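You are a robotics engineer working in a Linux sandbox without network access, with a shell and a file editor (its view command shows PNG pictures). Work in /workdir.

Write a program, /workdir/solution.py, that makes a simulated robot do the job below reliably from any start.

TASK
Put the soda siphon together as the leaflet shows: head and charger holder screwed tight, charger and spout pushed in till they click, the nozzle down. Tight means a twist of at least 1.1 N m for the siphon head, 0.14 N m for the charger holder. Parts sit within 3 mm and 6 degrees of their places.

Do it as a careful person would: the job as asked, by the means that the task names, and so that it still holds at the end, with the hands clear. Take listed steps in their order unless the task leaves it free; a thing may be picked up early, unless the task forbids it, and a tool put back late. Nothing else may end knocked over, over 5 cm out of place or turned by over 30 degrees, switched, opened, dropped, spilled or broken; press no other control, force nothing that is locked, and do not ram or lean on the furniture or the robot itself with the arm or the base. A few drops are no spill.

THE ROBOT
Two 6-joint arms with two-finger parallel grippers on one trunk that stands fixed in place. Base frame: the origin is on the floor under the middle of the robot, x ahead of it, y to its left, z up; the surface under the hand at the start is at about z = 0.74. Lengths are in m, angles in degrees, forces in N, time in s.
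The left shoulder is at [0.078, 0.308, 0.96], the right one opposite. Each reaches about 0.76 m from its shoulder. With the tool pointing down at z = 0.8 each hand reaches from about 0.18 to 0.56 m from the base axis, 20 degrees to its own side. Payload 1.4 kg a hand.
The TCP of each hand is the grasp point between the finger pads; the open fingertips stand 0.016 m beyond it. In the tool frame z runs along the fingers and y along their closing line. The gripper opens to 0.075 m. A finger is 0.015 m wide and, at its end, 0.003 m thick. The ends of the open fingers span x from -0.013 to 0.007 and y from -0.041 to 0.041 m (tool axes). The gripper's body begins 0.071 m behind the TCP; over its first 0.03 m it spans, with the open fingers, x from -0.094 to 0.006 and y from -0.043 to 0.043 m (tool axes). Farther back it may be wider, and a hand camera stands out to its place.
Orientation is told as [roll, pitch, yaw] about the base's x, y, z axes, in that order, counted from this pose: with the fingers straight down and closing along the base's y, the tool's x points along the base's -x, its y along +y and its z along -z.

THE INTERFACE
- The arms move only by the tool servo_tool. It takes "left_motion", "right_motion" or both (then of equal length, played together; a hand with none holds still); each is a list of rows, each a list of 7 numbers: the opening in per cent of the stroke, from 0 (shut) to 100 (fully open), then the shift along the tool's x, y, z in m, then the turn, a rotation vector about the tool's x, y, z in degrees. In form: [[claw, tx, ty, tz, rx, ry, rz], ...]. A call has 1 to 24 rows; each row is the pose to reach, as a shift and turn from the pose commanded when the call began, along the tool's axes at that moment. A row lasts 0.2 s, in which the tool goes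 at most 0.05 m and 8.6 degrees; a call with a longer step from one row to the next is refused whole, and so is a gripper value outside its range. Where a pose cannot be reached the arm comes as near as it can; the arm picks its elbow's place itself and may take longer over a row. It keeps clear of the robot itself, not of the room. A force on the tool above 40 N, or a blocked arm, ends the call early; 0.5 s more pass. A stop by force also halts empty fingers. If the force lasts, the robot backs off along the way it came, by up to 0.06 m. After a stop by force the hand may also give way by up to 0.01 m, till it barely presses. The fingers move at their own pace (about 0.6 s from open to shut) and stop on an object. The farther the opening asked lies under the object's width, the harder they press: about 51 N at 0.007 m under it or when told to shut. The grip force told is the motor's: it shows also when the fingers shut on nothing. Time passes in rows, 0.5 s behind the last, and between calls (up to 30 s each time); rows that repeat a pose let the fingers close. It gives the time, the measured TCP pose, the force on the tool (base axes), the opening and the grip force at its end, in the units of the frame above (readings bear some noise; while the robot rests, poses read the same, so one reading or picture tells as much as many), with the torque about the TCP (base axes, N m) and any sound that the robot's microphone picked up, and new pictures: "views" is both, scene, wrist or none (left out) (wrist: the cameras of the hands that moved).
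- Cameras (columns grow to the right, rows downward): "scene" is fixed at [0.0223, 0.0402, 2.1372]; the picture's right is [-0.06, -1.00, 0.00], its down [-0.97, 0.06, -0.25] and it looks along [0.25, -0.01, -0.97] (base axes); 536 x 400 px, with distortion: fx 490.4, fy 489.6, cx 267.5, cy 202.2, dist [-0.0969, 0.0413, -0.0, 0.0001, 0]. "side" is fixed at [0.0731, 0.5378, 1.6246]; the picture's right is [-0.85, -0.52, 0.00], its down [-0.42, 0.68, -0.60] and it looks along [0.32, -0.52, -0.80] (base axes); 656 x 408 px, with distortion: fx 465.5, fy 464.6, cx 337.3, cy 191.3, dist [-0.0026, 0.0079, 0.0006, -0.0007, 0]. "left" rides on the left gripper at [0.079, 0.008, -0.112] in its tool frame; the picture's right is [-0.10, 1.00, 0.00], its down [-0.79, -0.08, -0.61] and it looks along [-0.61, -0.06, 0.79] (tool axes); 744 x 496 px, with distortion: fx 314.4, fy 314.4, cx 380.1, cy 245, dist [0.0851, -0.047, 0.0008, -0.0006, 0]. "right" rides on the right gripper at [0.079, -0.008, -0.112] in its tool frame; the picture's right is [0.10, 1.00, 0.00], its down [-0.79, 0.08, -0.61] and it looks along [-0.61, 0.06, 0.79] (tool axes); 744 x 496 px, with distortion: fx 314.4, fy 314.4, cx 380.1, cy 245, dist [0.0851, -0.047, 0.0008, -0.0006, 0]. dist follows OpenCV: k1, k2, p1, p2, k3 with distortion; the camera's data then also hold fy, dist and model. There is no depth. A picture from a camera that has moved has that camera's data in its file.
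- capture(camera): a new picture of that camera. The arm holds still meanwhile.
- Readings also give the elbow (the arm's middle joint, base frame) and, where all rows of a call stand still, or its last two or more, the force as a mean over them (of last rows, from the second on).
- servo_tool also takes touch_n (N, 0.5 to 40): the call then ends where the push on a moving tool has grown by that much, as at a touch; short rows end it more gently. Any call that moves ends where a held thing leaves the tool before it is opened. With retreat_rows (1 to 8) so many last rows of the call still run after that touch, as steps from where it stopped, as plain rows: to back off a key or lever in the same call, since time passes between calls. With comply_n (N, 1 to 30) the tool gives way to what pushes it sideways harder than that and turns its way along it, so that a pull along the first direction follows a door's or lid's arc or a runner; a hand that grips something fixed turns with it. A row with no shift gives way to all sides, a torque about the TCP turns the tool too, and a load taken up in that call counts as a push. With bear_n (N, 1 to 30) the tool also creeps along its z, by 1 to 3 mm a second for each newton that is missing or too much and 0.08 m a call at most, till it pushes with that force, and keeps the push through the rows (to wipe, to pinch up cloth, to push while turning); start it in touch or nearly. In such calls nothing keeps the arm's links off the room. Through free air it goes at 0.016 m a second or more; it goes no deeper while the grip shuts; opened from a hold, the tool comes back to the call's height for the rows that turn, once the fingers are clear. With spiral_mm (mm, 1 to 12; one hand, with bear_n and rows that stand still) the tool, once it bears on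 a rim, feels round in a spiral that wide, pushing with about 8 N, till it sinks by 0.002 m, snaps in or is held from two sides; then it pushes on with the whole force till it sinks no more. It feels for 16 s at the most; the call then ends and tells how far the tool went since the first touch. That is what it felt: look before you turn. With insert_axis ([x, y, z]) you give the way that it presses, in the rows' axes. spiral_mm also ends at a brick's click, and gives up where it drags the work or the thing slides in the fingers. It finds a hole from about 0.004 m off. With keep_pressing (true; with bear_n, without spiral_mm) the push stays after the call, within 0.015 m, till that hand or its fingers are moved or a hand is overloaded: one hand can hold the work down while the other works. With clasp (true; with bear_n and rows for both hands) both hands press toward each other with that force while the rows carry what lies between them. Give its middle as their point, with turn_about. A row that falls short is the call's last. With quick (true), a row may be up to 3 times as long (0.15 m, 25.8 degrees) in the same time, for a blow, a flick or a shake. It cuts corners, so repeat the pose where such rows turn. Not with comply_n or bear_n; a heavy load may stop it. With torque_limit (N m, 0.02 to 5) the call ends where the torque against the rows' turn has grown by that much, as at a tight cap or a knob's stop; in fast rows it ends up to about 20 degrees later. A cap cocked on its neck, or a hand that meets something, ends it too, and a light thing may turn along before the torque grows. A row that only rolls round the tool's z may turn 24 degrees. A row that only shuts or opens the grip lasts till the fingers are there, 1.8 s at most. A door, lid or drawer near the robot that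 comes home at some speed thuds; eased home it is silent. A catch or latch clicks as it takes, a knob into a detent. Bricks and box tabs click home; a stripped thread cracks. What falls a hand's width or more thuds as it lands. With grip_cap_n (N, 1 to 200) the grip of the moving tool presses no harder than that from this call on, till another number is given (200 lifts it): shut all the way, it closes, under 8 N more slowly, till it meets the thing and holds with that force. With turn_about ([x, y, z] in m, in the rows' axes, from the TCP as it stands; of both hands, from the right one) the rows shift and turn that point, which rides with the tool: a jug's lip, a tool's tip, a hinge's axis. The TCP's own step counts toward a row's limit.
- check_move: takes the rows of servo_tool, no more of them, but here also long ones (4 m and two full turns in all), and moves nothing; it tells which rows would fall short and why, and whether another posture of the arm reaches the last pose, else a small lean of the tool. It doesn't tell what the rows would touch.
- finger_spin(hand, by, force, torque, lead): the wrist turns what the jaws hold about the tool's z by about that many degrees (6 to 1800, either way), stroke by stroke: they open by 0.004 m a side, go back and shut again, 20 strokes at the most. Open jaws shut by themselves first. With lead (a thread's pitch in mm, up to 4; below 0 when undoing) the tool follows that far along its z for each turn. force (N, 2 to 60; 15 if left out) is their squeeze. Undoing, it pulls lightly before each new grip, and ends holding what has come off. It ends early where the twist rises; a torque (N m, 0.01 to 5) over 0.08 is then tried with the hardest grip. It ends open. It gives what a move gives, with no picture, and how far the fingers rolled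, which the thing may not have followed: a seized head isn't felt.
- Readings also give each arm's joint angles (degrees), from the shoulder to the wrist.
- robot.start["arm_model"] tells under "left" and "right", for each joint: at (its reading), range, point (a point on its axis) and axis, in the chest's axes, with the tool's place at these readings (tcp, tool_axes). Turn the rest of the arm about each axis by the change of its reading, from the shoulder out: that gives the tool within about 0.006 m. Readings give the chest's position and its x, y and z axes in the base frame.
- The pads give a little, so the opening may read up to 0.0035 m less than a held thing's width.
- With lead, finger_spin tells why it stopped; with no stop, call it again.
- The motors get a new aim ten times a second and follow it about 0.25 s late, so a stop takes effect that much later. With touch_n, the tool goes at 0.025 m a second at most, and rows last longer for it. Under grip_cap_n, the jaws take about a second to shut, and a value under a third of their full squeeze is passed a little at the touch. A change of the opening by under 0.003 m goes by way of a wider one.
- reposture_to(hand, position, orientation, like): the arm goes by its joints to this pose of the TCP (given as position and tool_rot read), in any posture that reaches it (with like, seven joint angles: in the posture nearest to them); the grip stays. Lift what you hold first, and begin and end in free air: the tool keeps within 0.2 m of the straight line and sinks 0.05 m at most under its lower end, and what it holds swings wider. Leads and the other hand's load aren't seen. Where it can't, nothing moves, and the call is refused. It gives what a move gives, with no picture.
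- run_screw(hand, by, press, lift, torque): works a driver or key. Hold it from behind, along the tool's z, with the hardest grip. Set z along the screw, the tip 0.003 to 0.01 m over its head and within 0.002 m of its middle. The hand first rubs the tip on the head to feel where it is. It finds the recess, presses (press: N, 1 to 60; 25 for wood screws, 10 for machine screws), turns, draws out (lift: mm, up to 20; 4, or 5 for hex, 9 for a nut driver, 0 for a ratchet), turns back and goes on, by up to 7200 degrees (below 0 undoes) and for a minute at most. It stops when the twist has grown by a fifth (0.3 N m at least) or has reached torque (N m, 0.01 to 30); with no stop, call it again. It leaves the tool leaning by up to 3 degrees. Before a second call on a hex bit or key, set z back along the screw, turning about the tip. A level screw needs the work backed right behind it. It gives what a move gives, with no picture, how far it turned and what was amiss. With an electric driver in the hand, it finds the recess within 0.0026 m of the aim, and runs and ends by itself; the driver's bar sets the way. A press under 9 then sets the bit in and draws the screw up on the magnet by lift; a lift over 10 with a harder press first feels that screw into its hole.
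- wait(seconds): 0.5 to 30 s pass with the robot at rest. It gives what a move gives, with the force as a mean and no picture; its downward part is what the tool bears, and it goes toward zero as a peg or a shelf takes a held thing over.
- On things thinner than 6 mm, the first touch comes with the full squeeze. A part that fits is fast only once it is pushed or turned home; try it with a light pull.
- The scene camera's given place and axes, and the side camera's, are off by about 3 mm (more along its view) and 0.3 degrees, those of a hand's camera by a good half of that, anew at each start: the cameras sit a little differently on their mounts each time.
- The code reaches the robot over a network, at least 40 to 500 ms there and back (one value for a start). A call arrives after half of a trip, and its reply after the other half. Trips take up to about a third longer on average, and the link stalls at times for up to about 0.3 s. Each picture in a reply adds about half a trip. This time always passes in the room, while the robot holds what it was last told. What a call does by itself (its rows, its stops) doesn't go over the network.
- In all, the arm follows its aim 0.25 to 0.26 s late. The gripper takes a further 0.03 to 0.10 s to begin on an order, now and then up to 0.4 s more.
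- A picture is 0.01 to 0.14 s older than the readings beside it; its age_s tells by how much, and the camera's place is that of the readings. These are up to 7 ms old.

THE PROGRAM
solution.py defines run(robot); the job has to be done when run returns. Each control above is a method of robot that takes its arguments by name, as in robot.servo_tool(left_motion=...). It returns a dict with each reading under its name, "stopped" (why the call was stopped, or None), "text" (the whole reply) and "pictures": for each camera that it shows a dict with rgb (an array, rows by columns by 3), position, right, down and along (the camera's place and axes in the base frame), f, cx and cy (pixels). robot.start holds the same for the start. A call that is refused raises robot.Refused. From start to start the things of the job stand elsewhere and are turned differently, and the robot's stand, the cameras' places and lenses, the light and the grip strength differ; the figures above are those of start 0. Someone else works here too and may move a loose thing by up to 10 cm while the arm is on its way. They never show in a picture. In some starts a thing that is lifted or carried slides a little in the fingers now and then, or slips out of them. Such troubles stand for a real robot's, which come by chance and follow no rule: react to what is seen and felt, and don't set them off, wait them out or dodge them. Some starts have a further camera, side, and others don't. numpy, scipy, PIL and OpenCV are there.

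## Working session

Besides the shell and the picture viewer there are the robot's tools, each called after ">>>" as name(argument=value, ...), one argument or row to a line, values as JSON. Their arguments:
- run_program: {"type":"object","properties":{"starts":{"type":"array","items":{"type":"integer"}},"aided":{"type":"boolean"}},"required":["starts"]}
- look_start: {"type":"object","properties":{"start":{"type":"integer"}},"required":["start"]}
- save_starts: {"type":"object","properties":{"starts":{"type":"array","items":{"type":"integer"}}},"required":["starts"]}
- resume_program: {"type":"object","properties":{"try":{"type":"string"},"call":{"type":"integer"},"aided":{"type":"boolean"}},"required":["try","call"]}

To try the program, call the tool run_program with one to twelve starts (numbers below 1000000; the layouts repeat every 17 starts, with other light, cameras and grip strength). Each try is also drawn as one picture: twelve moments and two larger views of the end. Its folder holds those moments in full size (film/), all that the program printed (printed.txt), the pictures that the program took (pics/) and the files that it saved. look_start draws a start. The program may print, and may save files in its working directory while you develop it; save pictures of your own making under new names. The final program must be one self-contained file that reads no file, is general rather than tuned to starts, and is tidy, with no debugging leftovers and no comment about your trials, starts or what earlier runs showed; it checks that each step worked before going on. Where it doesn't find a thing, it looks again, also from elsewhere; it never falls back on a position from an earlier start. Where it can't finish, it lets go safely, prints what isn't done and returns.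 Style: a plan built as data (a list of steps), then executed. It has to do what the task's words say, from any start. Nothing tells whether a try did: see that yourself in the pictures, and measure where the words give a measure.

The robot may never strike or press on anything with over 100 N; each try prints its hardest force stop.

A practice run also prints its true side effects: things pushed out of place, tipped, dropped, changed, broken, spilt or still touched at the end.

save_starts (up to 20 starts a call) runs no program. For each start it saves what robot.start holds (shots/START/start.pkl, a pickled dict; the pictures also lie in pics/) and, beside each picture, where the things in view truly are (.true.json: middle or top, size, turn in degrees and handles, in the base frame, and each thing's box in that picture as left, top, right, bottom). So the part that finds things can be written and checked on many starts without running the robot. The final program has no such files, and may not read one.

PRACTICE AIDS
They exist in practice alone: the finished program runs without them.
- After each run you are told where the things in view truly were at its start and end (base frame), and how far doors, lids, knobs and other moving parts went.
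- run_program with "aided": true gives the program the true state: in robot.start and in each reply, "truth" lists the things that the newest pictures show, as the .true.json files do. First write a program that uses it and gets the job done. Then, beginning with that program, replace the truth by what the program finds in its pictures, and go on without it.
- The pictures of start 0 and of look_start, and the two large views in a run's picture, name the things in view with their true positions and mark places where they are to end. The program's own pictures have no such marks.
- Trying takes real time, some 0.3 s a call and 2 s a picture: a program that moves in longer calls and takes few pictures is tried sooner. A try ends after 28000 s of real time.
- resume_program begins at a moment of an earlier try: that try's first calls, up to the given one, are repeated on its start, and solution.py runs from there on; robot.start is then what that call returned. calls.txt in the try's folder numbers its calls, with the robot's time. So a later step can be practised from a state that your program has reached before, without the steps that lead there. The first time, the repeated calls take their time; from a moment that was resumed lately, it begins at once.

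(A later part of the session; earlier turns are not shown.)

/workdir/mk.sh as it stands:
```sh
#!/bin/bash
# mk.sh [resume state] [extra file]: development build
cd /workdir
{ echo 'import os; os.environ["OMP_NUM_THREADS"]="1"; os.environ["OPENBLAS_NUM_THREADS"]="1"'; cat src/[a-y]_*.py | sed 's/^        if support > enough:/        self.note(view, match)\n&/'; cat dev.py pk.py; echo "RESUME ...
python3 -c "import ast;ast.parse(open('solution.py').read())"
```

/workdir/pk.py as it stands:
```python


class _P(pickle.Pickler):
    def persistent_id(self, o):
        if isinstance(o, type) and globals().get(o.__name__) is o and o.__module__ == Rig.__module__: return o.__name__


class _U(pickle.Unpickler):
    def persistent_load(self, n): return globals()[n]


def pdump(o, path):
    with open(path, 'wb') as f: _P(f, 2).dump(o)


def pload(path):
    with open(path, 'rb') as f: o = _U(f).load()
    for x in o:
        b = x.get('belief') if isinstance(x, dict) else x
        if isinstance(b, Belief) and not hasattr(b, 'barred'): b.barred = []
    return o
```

View /workdir/s100a.png

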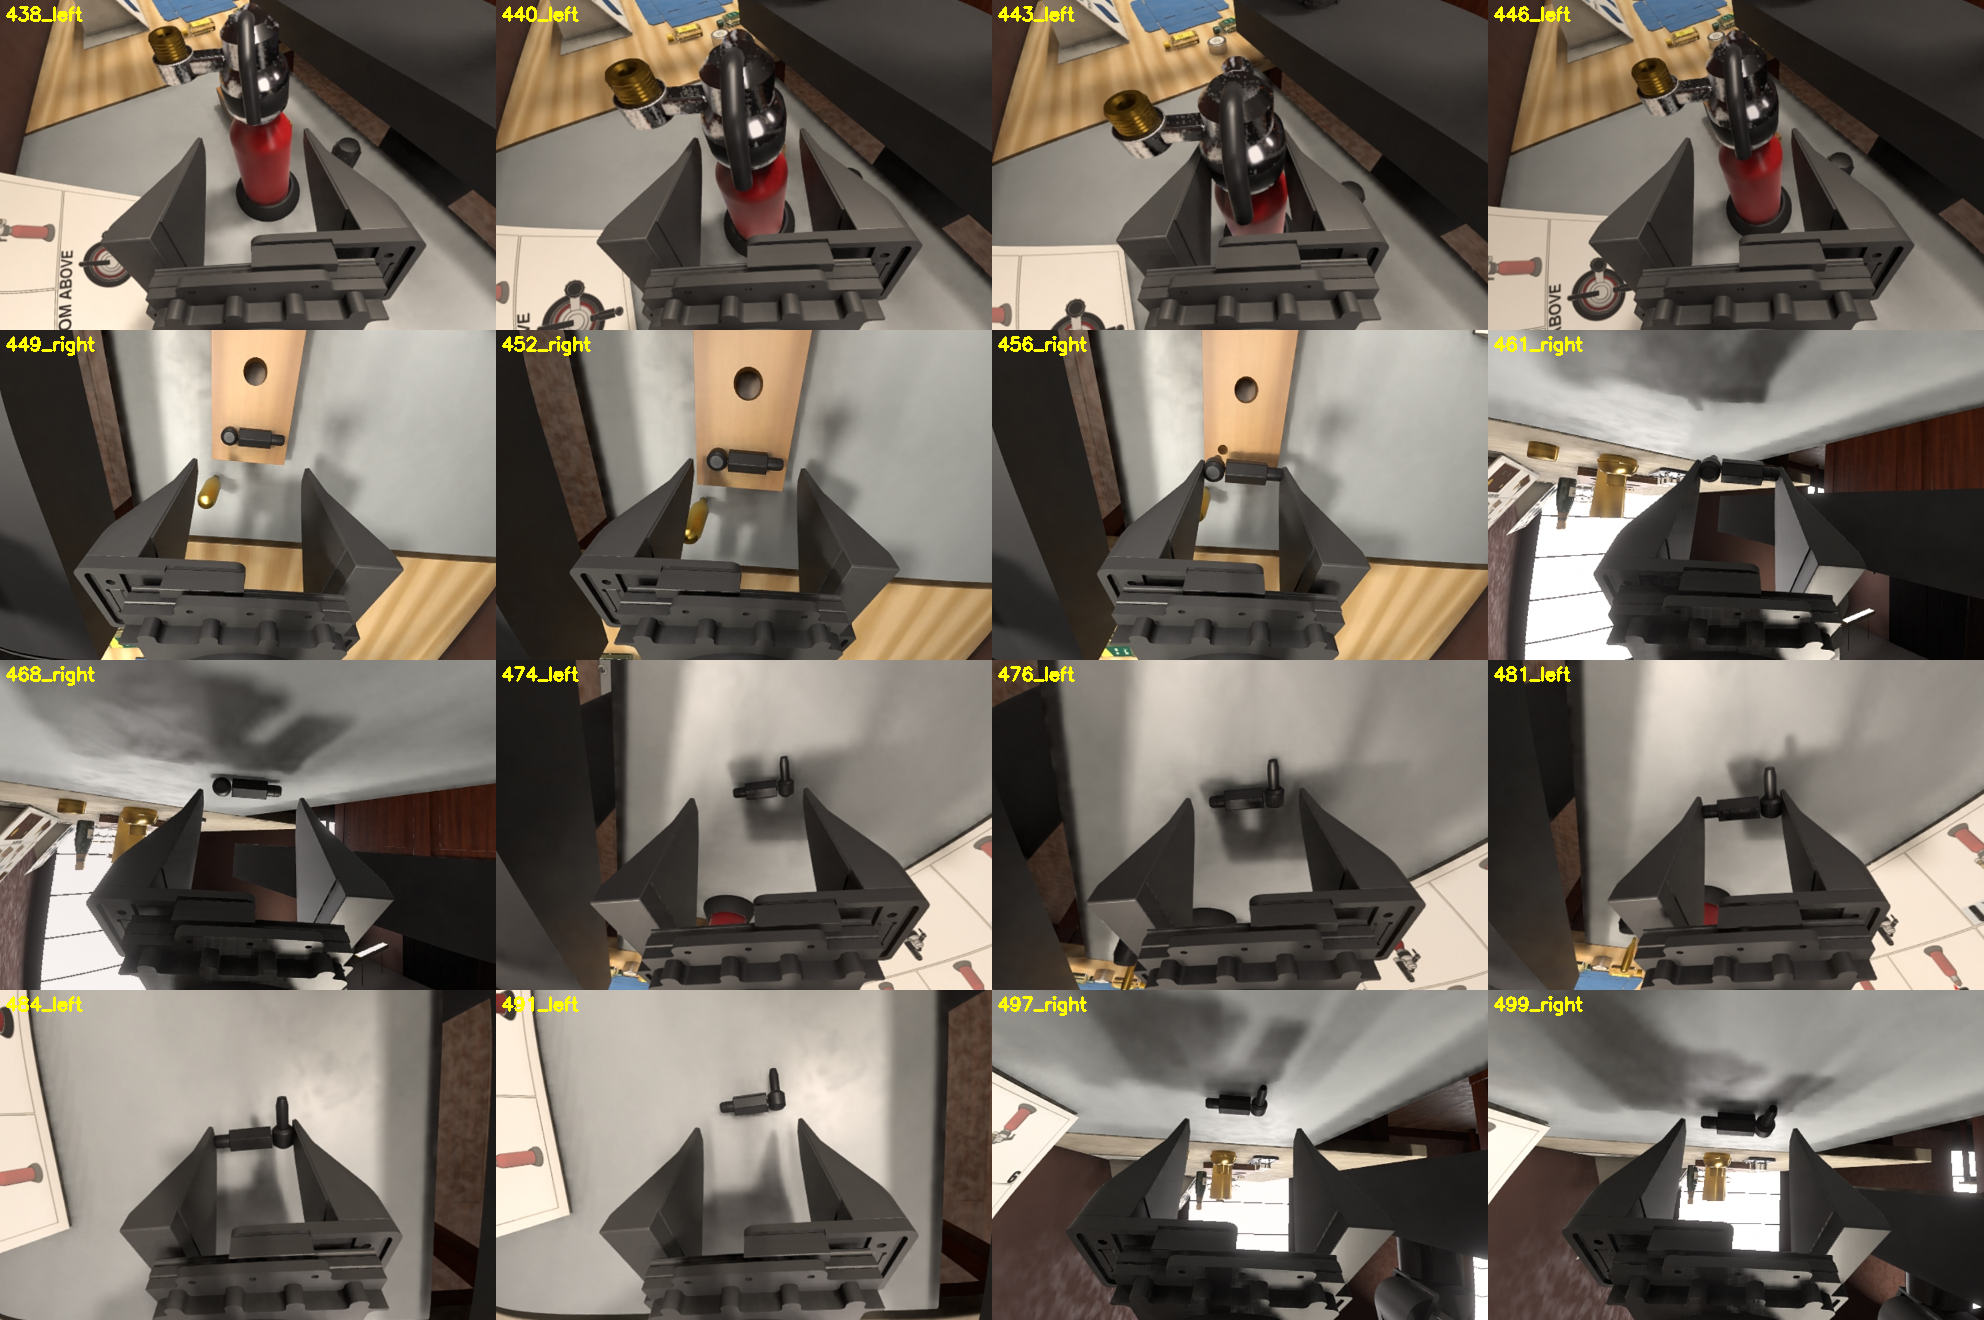

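View /workdir/s100b.png

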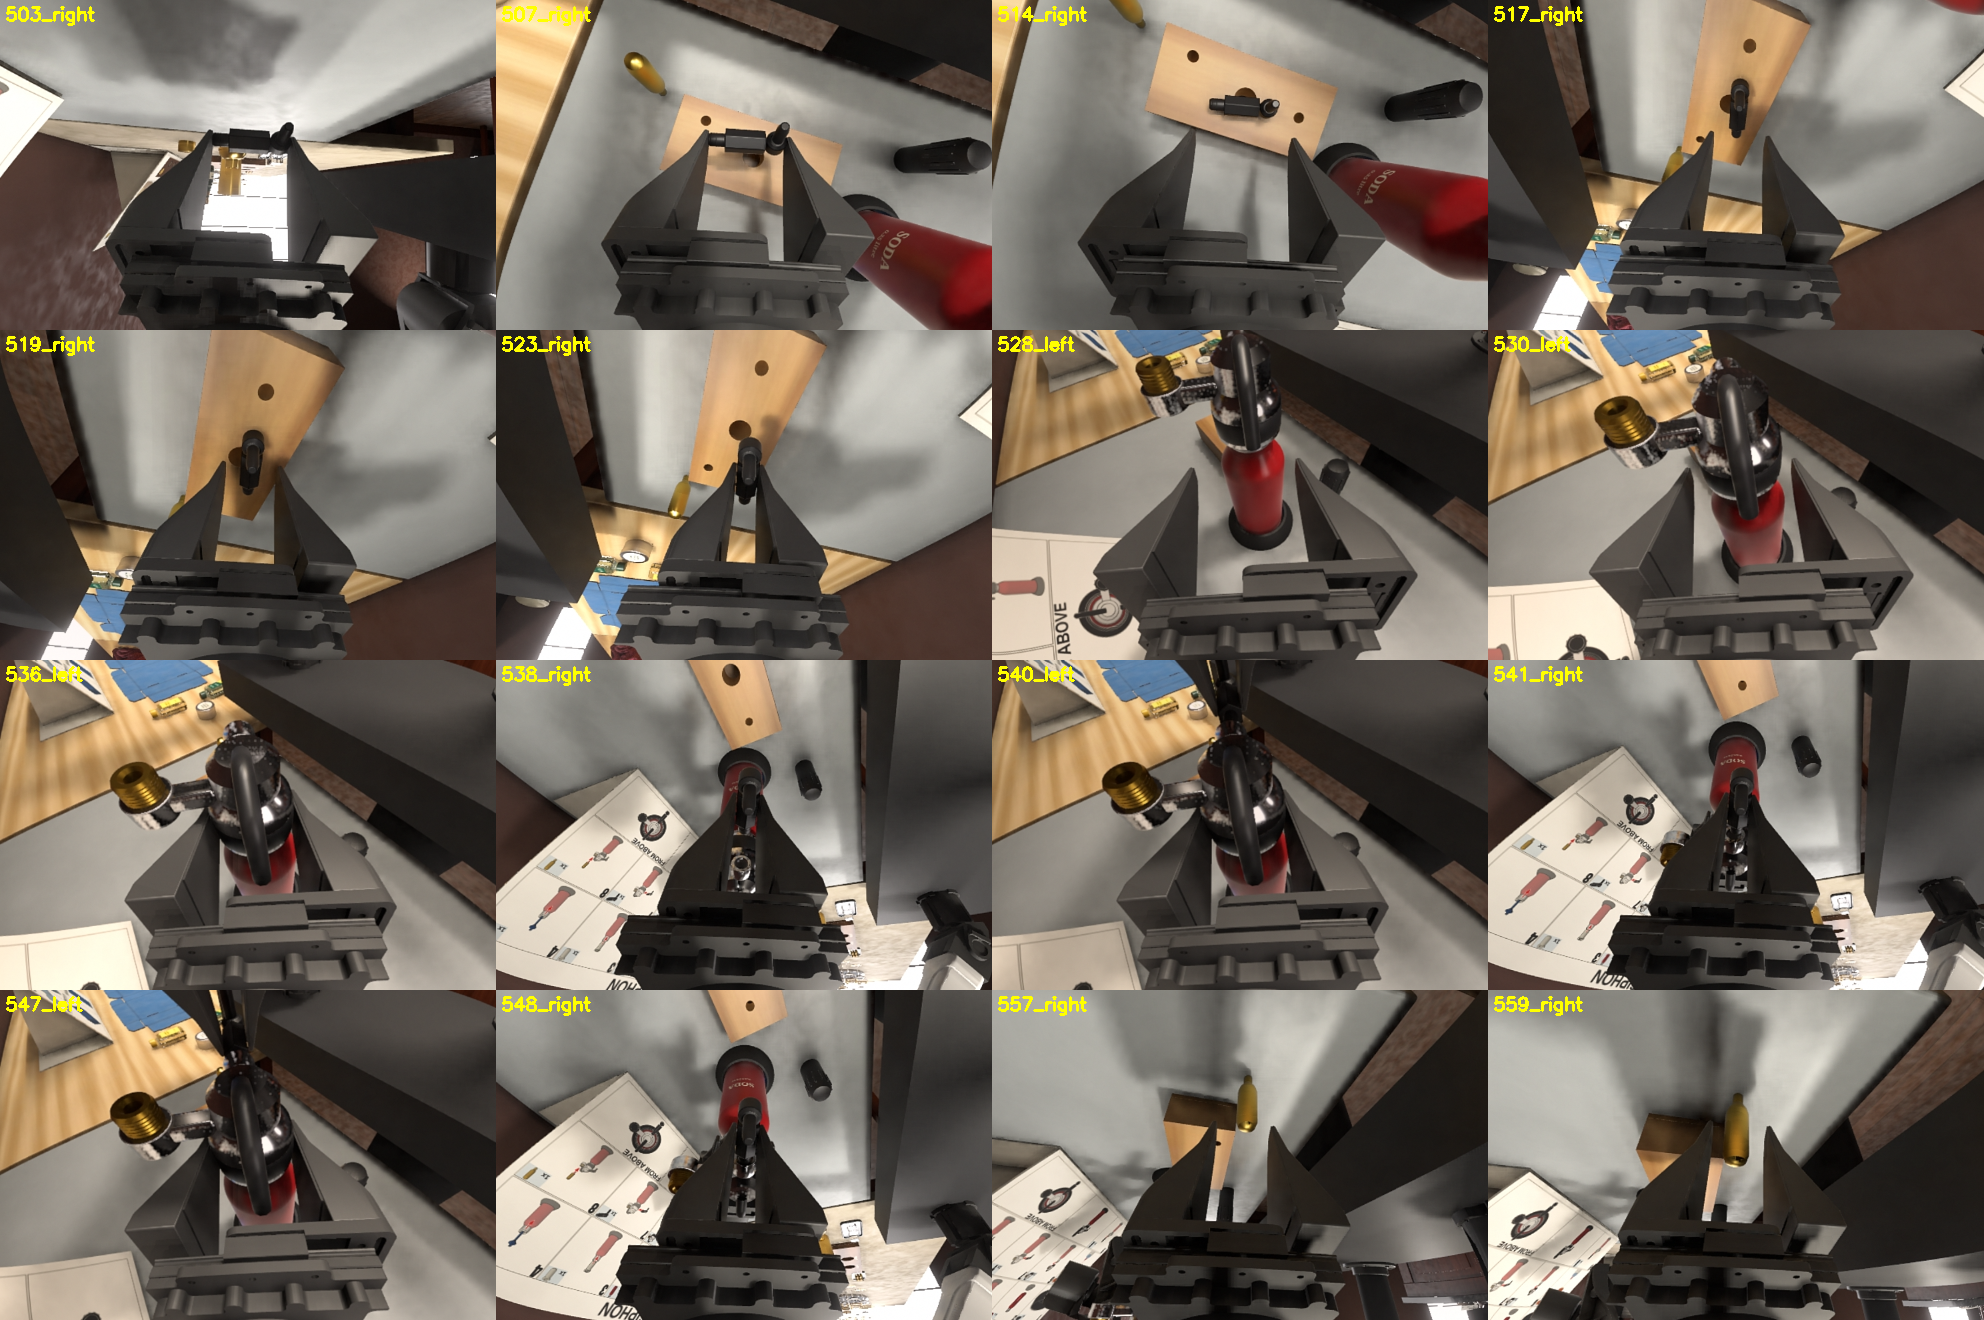

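```bash
cd /workdir && sed -n 110,405p src/i_plan.py
```

```text
    "head": Thread(Grip((0, 0, 46.5), 36, 4, (10, 5, 15, 20), yaws=(90,), flips=(0,)), BODY, 3, 8.6, 0.3, 1.3, 1.5, 4),
    "holder": Thread(Grip((0, 0, 50), 30.2, 10, (10, 15, 20, 25), flips=(0,)), COLLAR, 2, 5.5, 0.1, 0.25, 0.38, 2),
}
SPINS = spins(np.arange(0, 360, 15))
STAND_OFF = 0.055
LIFT = 0.045
HOVER = 0.018
PARKED = {side: pose((0.25, 0.35 * OUTWARD[side], 1.0), tool_turns([8], [0])[0]) for side in SIDES}


def withdrawn(tools, distance):
    """Tool poses drawn back along the fingers. A hand that comes from the side stays level, under what juts out."""
    along = tools[..., :3, 2]
    return shifted(tools, -distance * np.where(np.abs(along[..., 2:]) < 0.33, along * [1, 1, 0], along))


def leaning(tools):
    return degrees_between(tools[..., :3, 2], -Z) / 30


def yaw_of(T):
    return np.degrees(np.arctan2(T[..., 1, 0], T[..., 0, 0]))


def off_seat(belief, name):
    """How far a part is short of its seat and beside it, in mm, and by how many degrees it leans there."""
    part = PARTS[name]
    T, mouth = inverse(part.seat) @ belief.relative(name, part.base)[0], -np.array(part.way) * part.entry * MM
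    off = (apply(T, mouth) - mouth) / MM
    return -off @ part.way, norm(cross(off, np.array(part.way))), degrees_between(T[:3, 2], Z)


def seated(belief, name):
    if name not in belief.local or belief.parent[name] != PARTS[name].base:
        return False
    short, beside, lean = off_seat(belief, name)
    return abs(short) < 3 and beside < 3 and lean < 5


def rate(room, tools, **near):
    """A cost for each row of tool poses; infinite where one is out of reach or too near to something.
    Things named may come as near as given, in mm. After failures they may come nearer by the leeway,
    and chance has a say, so that another way gets tried."""
    q, free = room.belief.posture(room.side, tools)
    free = free.min(-1)
    cost, chosen = np.full(free.shape, np.inf), free > 2
    if chosen.any():
        gaps = room.gaps(q[chosen].reshape(-1, 6)).reshape(chosen.sum(), tools.shape[-3], -1).min(1)
        least, easy = room.needs(4, **near), room.needs(22, **{name: gap + 0.1 for name, gap in near.items()})
        leeway = room.belief.leeway * np.isin(room.names, list(SHAPES))
        cost[chosen] = np.where((gaps >= least - leeway).all(1), 5 * ramp(free[chosen], 14, 2) ** 2
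                                + 6 * (ramp(gaps, easy, least) ** 2).sum(1), np.inf)
    return cost + CHANCE.random(cost.shape) * room.belief.leeway / MM


def room_for(rig, side, steadied=False, **options):
    """The room as it will be with the other arm out of the way, unless that arm holds something or is to."""
    belief, other = rig.belief.copy(), OTHER[side]
    if other not in rig.grips:
        belief.moved(other, rig.steady if steadied else belief.posture(other, PARKED[other])[0])
    return Room(belief, rig.widths, side, **options)


def rate_grasps(rig, side, grip, tools, lift=0.0, without=(), **near):
    """Costs of coming to these tool poses with open fingers, and of lifting from there."""
    stations = [tools, rig.belief.eased(side, withdrawn(tools, STAND_OFF))] + [shifted(tools, lift * Z)] * (lift > 0)
    return rate(room_for(rig, side, width=grip.opening(), without=without), np.stack(stations, -3), **near)


def rate_picks(rig, side, name, grip):
    """For each grasp of a grip, the cost of taking a part with it and the best turn of it about the part."""
    belief, part = rig.belief, PARTS[name]
    T = belief.pose(name)
    turns = spins(np.degrees(np.arctan2(T[2, 1], T[2, 0]))) @ SPINS if part.round else SPINS[:1]
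    tools = T @ turns @ grip.grasps()[:, None]
    near = {other: -2.5 for other in belief.stack(name)} | {"table": 0.3, name: 0.5} | part.near
    cost = rate_grasps(rig, side, grip, tools, LIFT, **near) + leaning(tools) + grip.cost
    cost += (abs(T[2, 2]) < 0.7) * 40 * np.abs(tools[..., 2, 1])
    return cost.min(1), turns[cost.argmin(1)]


def rate_placings(rig, side, name, grip, grasps, goals, entry=0):
    """Costs by grasp and by pose that the part may be put in: on its base if it enters there, else on the table."""
    part, tools = PARTS[name], goals @ grasps[:, None]
    if entry and not grip.fits:
        return np.full(tools.shape[:2], np.inf)
    out = (-rotate(axes(goals), part.way) if entry else Z) * (entry * MM + HOVER)
    near = {other: -2.5 for other in rig.belief.stack(part.base)} if entry else part.near
    stations = [tools, shifted(tools, out / 2), shifted(tools, out), rig.belief.eased(side, withdrawn(tools, 0.04))]
    room = room_for(rig, side, bool(entry and part.hold), width=(grip.width + 12) * MM, without=[name])
    return rate(room, np.stack(stations, 2), table=0.3, **near) + leaning(tools)


@dataclasses.dataclass
class Choice:
    cost: float
    side: str = None
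    grip: Grip = None
    grasp: np.ndarray = None
    spin: np.ndarray = None


def choose(rig, name, goals, entry=0, sides=SIDES):
    """The best hand and grasp to take a part and put it in one of the goal poses."""
    best = Choice(np.inf)
    for grip, side in itertools.product(PARTS[name].grips, sides):
        if grip.cost < best.cost:
            (cost, turns), grasps = rate_picks(rig, side, name, grip), grip.grasps()
            for i in np.flatnonzero(cost < best.cost):
                total = cost[i] + rate_placings(rig, side, name, grip, grasps[i, None], goals, entry).min()
                best = Choice(total, side, grip, grasps[i], turns[i]) if total < best.cost else best
    return best


def choose_hold(rig, grip, without=()):
    """The cost of the best hold on the bottle from the left, and that grasp."""
    grasps = (spins(np.arange(0, 360, 3)) @ grip.grasps()[:, None]).reshape(-1, 4, 4)
    tools = rig.belief.pose("bottle") @ grasps
    cost = rate_grasps(rig, HELPER, grip, tools, without=without, bottle=2, head=3, table=6)
    cost += 20 * ramp(tools[:, 1, 2], -0.4, 0)
    return cost.min(), grasps[cost.argmin()]


def choose_stroke(rig, name, grip, wanted):
    """The grasp from which a part can be turned farthest toward so many degrees clockwise, and how far that is.
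    The head leaves room for the fingers on two sides only."""
    turns = -np.sign(wanted) * np.arange(0, 360, 5)
    grasps = spins(turns) @ grip.grasps()[:, None]
    cost = rate_grasps(rig, WORKER, grip, rig.belief.pose(name) @ grasps, without=[name], tube=-9, gasket=-9)
    ahead = sliding_window_view(np.tile(cost, 2), len(turns), 1)[:, :len(turns)]
    reach = np.minimum(5 * (np.cumsum(ahead, -1) < np.inf).sum(-1) - 5, abs(wanted))
    askew = 0 if PARTS[name].round else np.abs((turns + 90) % 180 - 90)
    merit = np.where(askew <= 20, reach - 0.7 * askew - 2 * cost, -np.inf)
    best = np.unravel_index(merit.argmax(), merit.shape)
    if not np.isfinite(merit[best]) or reach[best] <= 0:
        raise Trouble(f"the hand has no room to turn the {name}")
    return grasps[best], np.sign(wanted) * reach[best]


# ---------------------------------------------------------------- places on the table

def crowding(belief, name, poses, others):
    """For each pose, the gap that a thing would have to some others and to the table's edges."""
    centres, radii = apply(poses, SHAPES[name].filling[:, :3]), SHAPES[name].filling[:, 3]
    gaps = [SHAPES[other].gap(belief.pose(other), centres, radii, 0.15) for other in others]
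    return np.min(gaps + [inside_table(belief, centres) - radii], (0, -1))


def off_work(name, poses, spots):
    """The gap between a thing and the siphon on its spot, or the hand that holds it while that thing still waits."""
    offsets = (apply(poses, SHAPES[name].filling[:, :3]) - spots[..., None, :]) * [1, 1, 0]
    if name not in PARTS or PARTS[name].hold:
        arm = turn(Z, 60) @ X
        offsets = offsets - np.clip(offsets @ arm, 0, 0.25)[..., None] * arm
    return (norm(offsets) - SHAPES[name].filling[:, 3]).min(-1) - 0.045


def choose_spot(belief):
    """Where to build the siphon, in reach of both hands, and the parts that are in the way there."""
    x, y = (a.ravel() for a in np.meshgrid(np.arange(0.245, 0.375, 0.005), np.arange(-0.13, 0.075, 0.005)))
    spots = np.vstack([origin(belief.pose("foot")), np.c_[x, y, 0 * x + TABLE]])
    cost = norm((spots[:, :2] - (0.305, -0.055)) / (0.05, 0.06)) ** 2 + 2 * (np.arange(len(spots)) > 0)
    cost += 10 * ramp(norm(spots[:, :2] - (0.06, 0.30)), 0.42, 0.38) + 20 * ramp(spots[:, 0], 0.245, 0.205)
    cost += 8 * ramp(norm(spots[:, :2] - (0.06, -0.30)), 0.40, 0.48)
    cost += 50 * ramp(inside_table(belief, spots), 0.07, 0.045)
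    cost += 20 * ramp(belief.pose("leaflet")[0, 3] - spots[:, 0], 0.16, 0.12)
    on_head = PARTS["bottle"].seat @ PARTS["head"].seat @ THREADS["head"].grip.grasps()[0]
    cost += 8 * ramp((belief.posture(WORKER, pose(spots)[:, None] @ SPINS[::2] @ on_head)[1] > 2).sum(1), 8, 5)
    others = [name for name in belief.things() if name not in ("foot", "leaflet")]
    gaps = {name: off_work(name, belief.pose(name), spots) + 0.005 * (name == "block") for name in others}
    for name, gap in gaps.items():
        moving = {"block": 50, "spout": 50, "charger": 8}.get(name, 1.5)
        cost += 2.5 * ramp(gap, 0.05, 0.015) ** 2 + moving * (gap < 0.015)
    best = cost.argmin()
    return spots[best], [name for name in PARTS if name in gaps and name != "spout" and gaps[name][best] < 0.015]


def ranked(name, sides, costs):
    """The possible grasps of a part, the best first; costs(side, grip) rates those of a grip."""
    choices = [Choice(cost, side, grip, grasp) for side in sides for grip in PARTS[name].grips
               for cost, grasp in zip(costs(side, grip), grip.grasps()) if cost < np.inf]
    return sorted(choices, key=lambda choice: choice.cost)


def rate_at(rig, side, name, grip, tools):
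    """Costs of taking a part that would rest somewhere else, with tool poses from above."""
    cost, steep = np.full(tools.shape[:-2], np.inf), tools[..., 2, 2] < -0.25
    if steep.any():
        near = {"table": 0.3} | PARTS[name].near
        cost[steep] = rate_grasps(rig, side, grip, tools[steep], LIFT, [name], **near) + leaning(tools[steep])
    return cost


def rate_places(rig, name, places, cost, choices):
    """Adds to the cost of each row of poses of a part that of the best of the grasps there."""
    added = np.full(len(places), np.inf)
    for choice in choices:
        chosen = (cost < np.inf) & (added > choice.cost + 3)
        if chosen.any():
            own = rate_at(rig, choice.side, name, choice.grip, places[chosen] @ choice.grasp).min(1)
            added[chosen] = np.minimum(added[chosen], choice.cost + own)
    return cost + added


def table_places(rig, name, rest):
    """Free places for a part to rest in some way, each a row of poses that look alike, and a cost for each."""
    belief = rig.belief
    centred = shifted(rest.pose(), -apply(rest.pose(), SHAPES[name].centre) * [1, 1, 0])
    x, y = (a.ravel() for a in np.meshgrid(np.arange(0.22, 0.50, 0.025), np.arange(-0.36, 0.37, 0.03)))
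    places = pose(np.c_[x, y, 0 * x + TABLE])[:, None] @ SPINS[::2] @ centred
    places = places if PARTS[name].round and abs(centred[2, 2]) > 0.99 else places.reshape(-1, 1, 4, 4)
    others = set(belief.things()) - {name}
    gaps = np.minimum(crowding(belief, name, places, others), off_work(name, places, rig.spot) - 0.015)
    crowded, far = 8 * ramp(gaps.min(1), 0.06, 0.012) ** 2, norm(origin(places[:, 0]) - origin(belief.pose(name)))
    order = np.argsort(crowded + far + np.arange(len(places)) % 7 / 3)
    chosen = order[crowded[order] < 8][:480 // places.shape[1]]
    return places[chosen], crowded[chosen] + 3 * far[chosen] + rest.cost


def resting_places(rig, name):
    """Groups of places for a part with their costs. The spout also stands in the block's middle hole;
    a held part may at worst be left to tip over from how it is held."""
    belief, filling = rig.belief, SHAPES[name].filling
    rests = [rest for rest in RESTS[name] if rest.mm < 1]
    if belief.parent[name] in SIDES:
        R = axes(belief.pose(name))
        rests.append(Rest((filling[:, 3] - filling[:, :3] @ R[2]).max() / MM + 2, np.degrees(rot_log(R)), cost=60))
    groups = [table_places(rig, name, rest) for rest in rests]
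    if name == "spout":
        groups.append((belief.pose("block") @ SPINS[:, None] @ seat(35.7, 0, 47.5), np.zeros(len(SPINS))))
    return groups


def free_place(rig, name, onward=()):
    """Poses that a part can be put down in, and from which, with the fewest changes of grasp, one of the onward hands
    can bring it to its seat."""
    belief, part, hand = rig.belief, PARTS[name], rig.belief.root(name)
    groups = resting_places(rig, name)
    if hand in SIDES:
        taking = [Choice(0, hand, rig.grips[hand], inverse(belief.local[name]))]
    else:
        empty = [side for side in SIDES if side not in rig.grips]
        taking = ranked(name, empty, lambda side, grip: rate_picks(rig, side, name, grip)[0])
    reached = [rate_places(rig, name, places, cost, taking) for places, cost in groups]
    wanted = ranked(name, onward, lambda side, grip: grip.cost + rate_placings(
        rig, side, name, grip, grip.grasps(), belief.pose(part.base) @ part.seats(), part.entry).min(1))
    for _ in range(3 * bool(wanted and taking)):
        costs = [rate_places(rig, name, places, cost, wanted) for (places, _), cost in zip(groups, reached)]
        if any(np.isfinite(cost).any() for cost in costs):
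            reached = costs
            break
        costs = [rate_places(rig, name, places, cost, wanted) for places, cost in groups]
        stops = np.concatenate([places[i] for (places, _), cost in zip(groups, costs)
                                for i in np.argsort(cost)[:12] if cost[i] < 60] or [np.zeros((0, 4, 4))])
        wanted = ranked(name, SIDES, lambda side, grip: grip.cost + rate_at(
            rig, side, name, grip, stops @ grip.grasps()[:, None]).min(1, initial=np.inf))
    (places, _), cost = min(zip(groups, reached), key=lambda pair: pair[1].min(initial=np.inf))
    if not np.isfinite(cost).any():
        raise Trouble(f"no hand can put the {name} in another place")
    return places[cost.argmin()]


# ---------------------------------------------------------------- places to look from

GAZE = pose(origin(MOUNT) * [1, 0, 1], turn(Y, -21))


def viewpoint(rig, side, points, doubt=None, subject=(), later=(), distances=(0.2, 0.26, 0.32), tilts=(15, 35, 55, 72)):
    """The posture from which a hand's camera shows some points of a subject unhidden and takes most of the doubt
    away, or None. It stays well clear of the other arm, also in the postures that this will take later."""
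    belief, other = rig.belief, OTHER[side]
    turns = tool_turns(tilts, np.arange(0, 360, 20), (0, 60, -60, 120, -120))
    gazes = np.concatenate([pose(points.mean(0), turns) @ pose(-distance * Z) for distance in distances])
    tools, room, cost = gazes @ inverse(GAZE), Room(belief, rig.widths, side), np.zeros(len(gazes))
    for posture in (belief.q[other], *later):
        ahead, free = belief.copy(), np.isfinite(cost)
        ahead.moved(other, posture)
        cost[free] = np.maximum(cost[free], rate(Room(ahead, rig.widths, side), tools[free, None], arm=38))
    free = np.isfinite(cost)
    if not free.any():
        return None
    q, eyes, along = belief.posture(side, tools[free])[0], origin(gazes[free]), gazes[free][:, :3, 2]
    balls = [np.column_stack(robot_balls(belief, other, belief.q[other], rig.widths[other]))]
    balls += [np.c_[apply(belief.pose(n), SHAPES[n].filling[:, :3]), SHAPES[n].filling[:, 3]]
              for n in belief.things() if n not in subject]
    balls = np.vstack(balls)
    offsets, spans = balls[:, :3] - points[:, None], (eyes[:, None] - points)[:, :, None]
    nearest = np.clip(dot(offsets, spans) / dot(spans, spans), 0, 1)[..., None] * spans
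    cost = cost[free] + 12 * ramp((norm(offsets - nearest) - balls[:, 3]).min(-1), 0.02, 0).mean(1)
    if doubt is not None:
        grain = (norm(eyes - points.mean(0)) * 0.004)[:, None, None]
        told = (np.eye(3) - 0.95 * along[:, :, None] * along[:, None]) / grain ** 2
        left = np.linalg.inv(np.linalg.inv(doubt + (0.1 * MM) ** 2 * np.eye(3)) + told)
        cost += 8 * np.sqrt(np.linalg.eigvalsh(left)[:, -1]) / MM
    best = q[np.argsort(cost + effort(belief.q[side], q) / 80)[:9:3]]
    return next((goal for goal in best if route(room, belief.q[side], goal) is not None), None)
```

```bash
cd /workdir && cat dev.py lib.py; cat runs/039_start100/pics/497_right.json | head -c 600
```

```text
# ================================================================ development wrapper
import os, pickle, time, traceback
np.set_printoptions(precision=1, suppress=True, linewidth=200)
cv2.setNumThreads(1)
TRUE = {'siphon foot': 'foot', 'siphon bottle': 'bottle', 'neck sleeve': 'sleeve', 'riser tube': 'tube', 'head gasket': 'gasket',
        'siphon head': 'head', 'siphon spout': 'spout', 'soda charger': 'charger', 'charger holder': 'holder', 'drying block': 'block'}
DEV = dict(calls=0, truth={}, notes=[], rig=None, log=None, keep=True)


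def L(*a):
    if DEV['log'] is None: DEV['log'] = open('log.txt', 'a')
    print(*a, file=DEV['log'], flush=True)


def _call(self, name, **kw):
    reply = _call0(self, name, **kw)
    DEV['calls'] += 1
    for t in reply.get('truth') or []:
        if t['name'] in TRUE: DEV['truth'][TRUE[t['name']]] = t
    if name != 'capture':
        with open('calls.pkl', 'ab') as f: pickle.dump((DEV['calls'], name, kw, {k: v for k, v in reply.items() if k != 'pictures'}, dict(self.belief.q)), f)
        sides = [s for s in SIDES if s + '_motion' in kw or kw.get('hand') == s] or SIDES
        opts = {k: v for k, v in kw.items() if not k.endswith('_motion')}
        extra = [l for l in reply['text'].split('\n') if not l.startswith(('clock', 'left_', 'right_', 'chest', 'left joints', 'right joints'))]
        L(f" #{DEV['calls']} {reply['clock']:.0f}s {name[:5]}", *[f"{s[0]} n{len(kw.get(s + '_motion', []))} p{origin(self.belief.pose(s)) * 1000} F{np.array(reply.get(s + '_mean force', reply[s + '_force']))} T{np.round(reply[s + '_ft_torque'], 2).tolist()} w{self.widths[s] * 1000:.1f}/{reply[s + '_grip_force']:.0f}" for s in sides],
          opts or '', reply['stopped'] or '', ' '.join(extra)[:400])
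    return reply


_call0, Rig.call = Rig.call, _call


def _go(self, side, goal, *a, **kw):
    reply = _go0(self, side, goal, *a, **kw)
    t = twist_to(goal, self.belief.pose(side))
    L(f"   go miss {t[:3] * 1000} {np.degrees(norm(t[3:])):.1f}deg")
    return reply


_go0, Rig.go = Rig.go, _go


def _trim(self, side, goal, mm, point=(0, 0, 0), *a, **kw):
    c = DEV['calls']
    r = _trim0(self, side, goal, mm, point, *a, **kw)
    off, angle = self.miss(side, goal, point)
    L(f"   trim {r} in {DEV['calls'] - c} miss {off} {angle:.1f}deg")
    return r


_trim0, Rig.trim = Rig.trim, _trim


def _note(self, view, m):
    DEV['notes'].append((m.name, m.support, norm(m.z), m.outline.uv.copy() if len(m.outline.points) else None))


Eyes.note = _note


def _look(rig, side, *sought):
    DEV['notes'].clear()
    pic0 = rig.picture
    keep = []
    rig.picture = lambda s: keep.append(pic0(s)) or keep[-1]
    before = rig.belief.copy()
    try: result = _look0(rig, side, *sought)
    finally: del rig.picture
    seen = DEV['seen']
    im = cv2.resize(keep[0]['rgb'][..., ::-1], None, fx=2, fy=2)
    for n, s, z, uv in DEV['notes']:
        if uv is not None:
            for u in uv: cv2.circle(im, tuple(np.round(2 * u + .5).astype(int).tolist()), 1, (0, 255, 0) if seen.get(n, True) else (0, 0, 255), -1)
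    cv2.imwrite(f"v{DEV['calls']:03d}.jpg", im, [cv2.IMWRITE_JPEG_QUALITY, 70])
    if DEV.get('keep'): pdump((before, dict(rig.widths), rig.eyes.grey, side, {k: v for k, v in keep[0].items() if k != 'rgb'}, cv2.imencode('.jpg', keep[0]['rgb'], [cv2.IMWRITE_JPEG_QUALITY, 97])[1]), f"v{DEV['calls']:03d}.pkl")
    L(f" #{DEV['calls']} LOOK {side[0]} {','.join(f'{n}={result[n]}' for n in sought)}", ' '.join(f"{n[:4]}{'+' if seen.get(n, True) else '?' if seen[n] is None else '!'}{s:.2f}/{z:.0f}" for n, s, z, _ in DEV['notes']))
    b = rig.belief
    for n in b.things():
        if b.parent[n] in SIDES and PARTS.get(n):
            base = PARTS[n].base
            line = f"     {n} in hand {origin(b.local[n]) * 1000} ax {b.local[n][:3, 2] * 57.3}"
            if base in b.local:
                T = inverse(b.pose(base) @ PARTS[n].seat) @ b.pose(n)
                line += f" to seat {origin(T) * 1000} {degrees_between(T[:3, 2], Z):.1f}deg sd {np.sqrt(np.diag(b.doubt(n, base))) * 1000}"
                if n in DEV['truth'] and base in DEV['truth']:
                    e = (true_centre(b, n) - true_centre(b, base) - DEV['truth'][n]['centre'] + DEV['truth'][base]['centre']) * 1000
                    line += f" ERR {e} tilt {degrees_between(b.pose(n)[:3, 2], Z):.0f}/{DEV['truth'][n]['tilt']}"
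            L(line)
    return result


def _track_all(self, *a, **kw):
    DEV['seen'] = _track_all0(self, *a, **kw)
    return DEV['seen']


_track_all0, Eyes.track_all = Eyes.track_all, _track_all


def _wind(rig, name, thread, degrees):
    r = _wind0(rig, name, thread, degrees)
    t = DEV['truth'].get(name)
    L(f"   WIND {name} plan {degrees:.0f} went {r[0]:.0f} twist {r[1]:.2f} friction {rig.drives[WORKER].trail[5, 1] * 10:.2f} short {off_seat(rig.belief, name)[0]:.1f}", (t['yaw'], t['foot_top_z'][0], t['tilt']) if t else '')
    return r


_wind0, wind = wind, _wind


def _push(rig, side, name, goal, *a):
    c = DEV['calls']
    try: return _push0(rig, side, name, goal, *a)
    finally:
        b = rig.belief; T = inverse(b.pose(PARTS[name].base) @ PARTS[name].seat) @ b.pose(name)
        L(f"   PUSH {name} calls {DEV['calls'] - c} miss {rig.miss(side, goal, origin(b.local[name]))[0]} to seat {origin(T) * 1000}")


_push0, push = push, _push


def _take(rig, name, c):
    if c.grip: L(f"   TAKE {name} {c.side} cost {c.cost:.1f} grip {c.grip.at} tilt {degrees_between(c.grasp[:3, 2], -Z):.0f} up {c.grasp[2, 0]:.1f}")
    return _take0(rig, name, c)


_take0, take = take, _take
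_look0, look = look, _look


def true_centre(b, n):
    return apply(b.pose(n), np.array({'head': (19.5e-3, 12.8e-3, .034), 'spout': (-.0155, 0, -.0095)}.get(n, SHAPES[n].centre)))


def dump(rig):
    b = rig.belief
    for n in b.things():
        if n == 'leaflet': continue
        t = DEV['truth'].get(n)
        if b.parent[n] or n == 'foot':
            L(f"    {n} on {b.parent[n]} {origin(b.local[n]) * 1000} tilt {degrees_between(b.local[n][:3, 2], Z):.1f} yaw {np.degrees(np.arctan2(*b.pose(n)[1::-1, 0])):.0f}",
              f"true {t['centre']} z{t['foot_top_z']} tilt {t['tilt']} yaw {t['yaw']}" if t else '')


def save(rig, tag, i):
    state = {k: v for k, v in vars(rig).items() if k not in ('robot', 'reply')}
    pdump((state, DEV['calls'], DEV['truth'], i), f'state{tag}.pkl')


def restore(robot, path):
    state, DEV['calls'], DEV['truth'], i = pload(path)
    rig = Rig.__new__(Rig)
    vars(rig).update(state, robot=robot, reply=robot.start)
    known = [BODY, COLLAR] + [g for p in PARTS.values() for g in p.grips] + [t.grip for t in THREADS.values()]
    rig.grips = {s: min(known, key=lambda k: (k != g, k.at != g.at)) for s, g in rig.grips.items()}
    return rig, i


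def attempt(rig, action, arguments):
    for k in range(TRIES):
        rig.belief.leeway = min(k, 5) * MM
        try:
            if k == TRIES // 2:
                tidy_up(rig)
                stand_clear(rig)
            tidy_up(rig, arguments)
            action(rig, *arguments)
            return True
        except Exception as trouble:
            if not isinstance(trouble, Trouble): L('!! CRASH', traceback.format_exc()); print('CRASH', repr(trouble))
            where = traceback.extract_tb(trouble.__traceback__)
            L(f"!! TROUBLE after call {DEV['calls']}: {trouble} <", ' '.join(f.name for f in where[1:] if f.name[0] != '_'))
            dump(rig)
            save(rig, f"{DEV['step']}_{DEV['calls']}", DEV['step'])
            print(f"#{DEV['calls']} {trouble}")
    return False


def run(robot):
    t0 = time.time()
    rig, first = restore(robot, RESUME) if RESUME else (Rig(robot), 0)
    for i, (_, action, *arguments) in list(enumerate(PLAN))[first:]:
        L(f"== step {i} {action.__name__} {arguments} after call {DEV['calls']} real {time.time() - t0:.0f}s cpu {time.process_time():.0f}")
        DEV['step'] = i
        save(rig, i, i)
        try: ok = attempt(rig, action, arguments)
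        except Exception as e:
            L(traceback.format_exc()); print('CRASH', i, action.__name__, arguments, repr(e)); dump(rig); return
        dump(rig)
        if not ok:
            L('== FAILED'); print('FAILED', i, action.__name__, arguments); return
    L(f"== end after call {DEV['calls']} real {time.time() - t0:.0f}s"); save(rig, len(PLAN), len(PLAN))
import os; os.environ['OMP_NUM_THREADS']='1'; os.environ['OPENBLAS_NUM_THREADS']='1'
import glob,pickle,time
for _f in sorted(glob.glob('/workdir/src/[a-y]_*.py')): exec(compile(open(_f).read(),_f,'exec'))
from dv import *
exec(open('/workdir/pk.py').read())
np.set_printoptions(precision=3,suppress=True,linewidth=200)
cv2.setNumThreads(1)
NAMES={'siphon foot':'foot','siphon bottle':'bottle','neck sleeve':'sleeve','riser tube':'tube','head gasket':'gasket','siphon head':'head','siphon spout':'spout','soda charger':'charger','charger holder':'holder','drying block':'block','leaflet':'leaflet'}
def state(d,i):
    s,_,tr,_=pload(f'/workdir/runs/{d}/state{i}.pkl'); rig=Rig.__new__(Rig); vars(rig).update(s); rig.belief.leeway=getattr(rig.belief,'leeway',0); return rig
fmt=lambda a:' '.join('  .' if not np.isfinite(x) else f'{x:3.0f}' for x in a)
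import json
def captures(d):
    """call number -> (side, picture, q)"""
    ns=[int(l.split()[0]) for l in open(f'/workdir/runs/{d}/calls.txt') if 'capture' in l]
    fs=[f for f in sorted(glob.glob(f'/workdir/runs/{d}/pics/*.png'),key=lambda f:int(os.path.basename(f).split('_')[0])) if not os.path.basename(f).startswith('000')]
    C=calls(d); return ns,fs,C
def shot(rig,f,C,n):
    side=f.split('_')[-1][:-4]; p=json.load(open(f[:-4]+'.json')); p['rgb']=cv2.imread(f)[...,::-1].copy(); s=Shot(rig.eyes,side,p); s.q=[c for c in C if c[0]<n][-1][4]; return s
{"position": [0.2974, 0.0536, 0.831], "right": [-0.9997, -0.0263, 0.0035], "down": [0.0007, 0.1074, 0.9942], "along": [-0.0265, 0.9938, -0.1074], "f": 314.4, "cx": 380.1, "cy": 245.0, "fy": 314.4, "dist": [0.0851, -0.047, 0.0008, -0.0006, 0], "model": "radial", "age_s": 0.045}
```

```bash
cd /workdir && ./mk.sh
```

```text
(no output)
```

>>> run_program(
  starts=[100,219,236],
  aided=true,
)

```text
start 100: the program ran to its end; ended at 1064 s after 585 calls; force stops 0; side effects: none; picture: runs/040_start100/film.png
truly, at the start (base frame, m): siphon foot middle [0.397, 0.108, 0.751], turned 67.0 degrees; siphon bottle middle [0.283, 0.077, 0.822], turned -76.0 degrees; neck sleeve middle [0.202, 0.062, 0.768], turned -29.0 degrees; riser tube middle [0.358, -0.043, 0.75], turned 71.0 degrees; head gasket middle [0.208, 0.166, 0.743], turned 58.0 degrees; siphon head middle [0.439, -0.217, 0.774], turned 170.0 degrees; siphon spout middle [0.292, -0.22, 0.778], turned -90.0 degrees; soda charger middle [0.253, -0.28, 0.772], turned 77.0 degrees; charger holder middle [0.238, -0.006, 0.777], turned 72.0 degrees; drying block middle [0.29, -0.17, 0.76], turned -90.0 degrees; leaflet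 middle [0.583, 0.104, 0.873], turned -90.0 degrees; gold strainer lid middle [0.315, 0.53, 0.764], turned -90.0 degrees
truly, at the end (base frame, m): siphon foot middle [0.32, -0.037, 0.751], turned 140.0 degrees; siphon bottle middle [0.32, -0.037, 0.827], turned -8.0 degrees; neck sleeve middle [0.32, -0.038, 0.888], turned -27.0 degrees; riser tube middle [0.32, -0.038, 0.851], turned 142.0 degrees; head gasket middle [0.32, -0.038, 0.924], turned 165.0 degrees; siphon head middle [0.343, -0.035, 0.932], turned -28.0 degrees; siphon spout middle [0.297, -0.081, 0.933], turned -28.0 degrees; soda charger middle [0.366, -0.062, 0.977], turned 32.0 degrees; charger holder middle [0.366, -0.062, 0.977], turned 154.0 degrees; garnish tin middle [0.195, -0.49, 0.752], turned -90.0 degrees; drying block middle [0.291, -0.169, 0.76], turned -90.0 degrees; gold strainer lid middle [0.315, 0.53, 0.764], turned -90.0 degrees; syrup flask middle [0.265, -0.576, 0.751], turned -93.0 degrees; ice block middle [0.21, 0.57, 0.757], turned -96.0 degrees; gold shaker cap middle [0.41, 0.53, 0.751], turned -90.0 degrees; gin flask middle [0.125, -0.574, 0.751], turned -86.0 degrees
truly, parts that move: blue pizza box inner wall turns from 90 (shut) to 0 (open) degrees: 0 at the start, 0 to 0 on the way, 0 at the end; blue pizza box wall top turns from 90 (shut) to 0 (open) degrees: -0 at the start, -0 to -0 on the way, -0 at the end
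#164 the gasket is not where it was

start 219: the program ran to its end; ended at 1296 s after 626 calls; force stops 0; side effects: none; picture: runs/040_start219/film.png
truly, at the start (base frame, m): siphon foot middle [0.397, 0.108, 0.751], turned 67.0 degrees; siphon bottle middle [0.283, 0.077, 0.822], turned -76.0 degrees; neck sleeve middle [0.202, 0.062, 0.768], turned -29.0 degrees; riser tube middle [0.358, -0.043, 0.75], turned 71.0 degrees; head gasket middle [0.208, 0.166, 0.743], turned 58.0 degrees; siphon head middle [0.439, -0.217, 0.774], turned 170.0 degrees; siphon spout middle [0.292, -0.22, 0.778], turned -90.0 degrees; soda charger middle [0.253, -0.28, 0.772], turned 77.0 degrees; charger holder middle [0.238, -0.006, 0.777], turned 72.0 degrees; drying block middle [0.29, -0.17, 0.76], turned -90.0 degrees; leaflet middle [0.583, 0.104, 0.873], turned -90.0 degrees; gold strainer lid middle [0.315, 0.53, 0.764], turned -90.0 degrees; gold shaker cap middle [0.41, 0.53, 0.751], turned -90.0 degrees
truly, at the end (base frame, m): siphon foot middle [0.323, -0.034, 0.751], turned 162.0 degrees; siphon bottle middle [0.322, -0.034, 0.827], turned -160.0 degrees; neck sleeve middle [0.323, -0.034, 0.888], turned -166.0 degrees; riser tube middle [0.322, -0.034, 0.851], turned 77.0 degrees; head gasket middle [0.323, -0.034, 0.924], turned -176.0 degrees; siphon head middle [0.346, -0.034, 0.932], turned -34.0 degrees; siphon spout middle [0.295, -0.075, 0.933], turned -34.0 degrees; soda charger middle [0.366, -0.063, 0.977], turned 26.0 degrees; charger holder middle [0.366, -0.063, 0.977], turned 40.0 degrees; garnish tin middle [0.195, -0.49, 0.752], turned -90.0 degrees; drying block middle [0.291, -0.169, 0.76], turned -90.0 degrees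; gold strainer lid middle [0.315, 0.53, 0.764], turned -90.0 degrees; ice block middle [0.21, 0.57, 0.757], turned -96.0 degrees; syrup flask middle [0.265, -0.576, 0.751], turned -93.0 degrees; gin flask middle [0.125, -0.574, 0.751], turned -86.0 degrees; gold shaker tin middle [0.315, 0.635, 0.795], turned -90.0 degrees
truly, parts that move: blue pizza box inner wall turns from 90 (shut) to 0 (open) degrees: 0 at the start, 0 to 0 on the way, 0 at the end; blue pizza box wall top turns from 90 (shut) to 0 (open) degrees: -0 at the start, -0 to -0 on the way, -0 at the end
#428 the holder is not where it was
#457 the holder is not where it was

start 236: the program ran to its end; ended at 1182 s after 579 calls; force stops 0; side effects: none; picture: runs/040_start236/film.png
truly, at the start (base frame, m): siphon foot middle [0.397, 0.108, 0.751], turned 67.0 degrees; siphon bottle middle [0.283, 0.077, 0.822], turned -76.0 degrees; neck sleeve middle [0.202, 0.062, 0.768], turned -29.0 degrees; riser tube middle [0.358, -0.043, 0.75], turned 71.0 degrees; head gasket middle [0.208, 0.166, 0.743], turned 58.0 degrees; siphon head middle [0.439, -0.217, 0.774], turned 170.0 degrees; siphon spout middle [0.292, -0.22, 0.778], turned -90.0 degrees; soda charger middle [0.253, -0.28, 0.772], turned 77.0 degrees; charger holder middle [0.238, -0.006, 0.777], turned 72.0 degrees; drying block middle [0.29, -0.17, 0.76], turned -90.0 degrees; leaflet middle [0.583, 0.104, 0.873], turned -90.0 degrees; gold strainer lid middle [0.315, 0.53, 0.764], turned -90.0 degrees
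truly, at the end (base frame, m): siphon foot middle [0.328, -0.031, 0.751], turned 99.0 degrees; siphon bottle middle [0.328, -0.031, 0.827], turned 177.0 degrees; neck sleeve middle [0.328, -0.031, 0.888], turned 19.0 degrees; riser tube middle [0.328, -0.031, 0.851], turned -33.0 degrees; head gasket middle [0.328, -0.03, 0.924], turned 147.0 degrees; siphon head middle [0.352, -0.027, 0.932], turned -25.0 degrees; siphon spout middle [0.307, -0.076, 0.933], turned -25.0 degrees; soda charger middle [0.375, -0.053, 0.977], turned 52.0 degrees; charger holder middle [0.375, -0.053, 0.977], turned 56.0 degrees; garnish tin middle [0.195, -0.49, 0.752], turned -90.0 degrees; drying block middle [0.291, -0.17, 0.76], turned -89.0 degrees; gold strainer lid middle [0.315, 0.53, 0.764], turned -90.0 degrees; syrup flask middle [0.265, -0.576, 0.751], turned -93.0 degrees; gold shaker cap middle [0.41, 0.53, 0.751], turned -90.0 degrees; gin flask middle [0.125, -0.574, 0.751], turned -86.0 degrees; gold shaker tin middle [0.315, 0.635, 0.795], turned -90.0 degrees
truly, parts that move: blue pizza box inner wall turns from 90 (shut) to 0 (open) degrees: 0 at the start, 0 to 0 on the way, 0 at the end; blue pizza box wall top turns from 90 (shut) to 0 (open) degrees: -0 at the start, -0 to -0 on the way, -0 at the end
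#188 the head is not where it was
```

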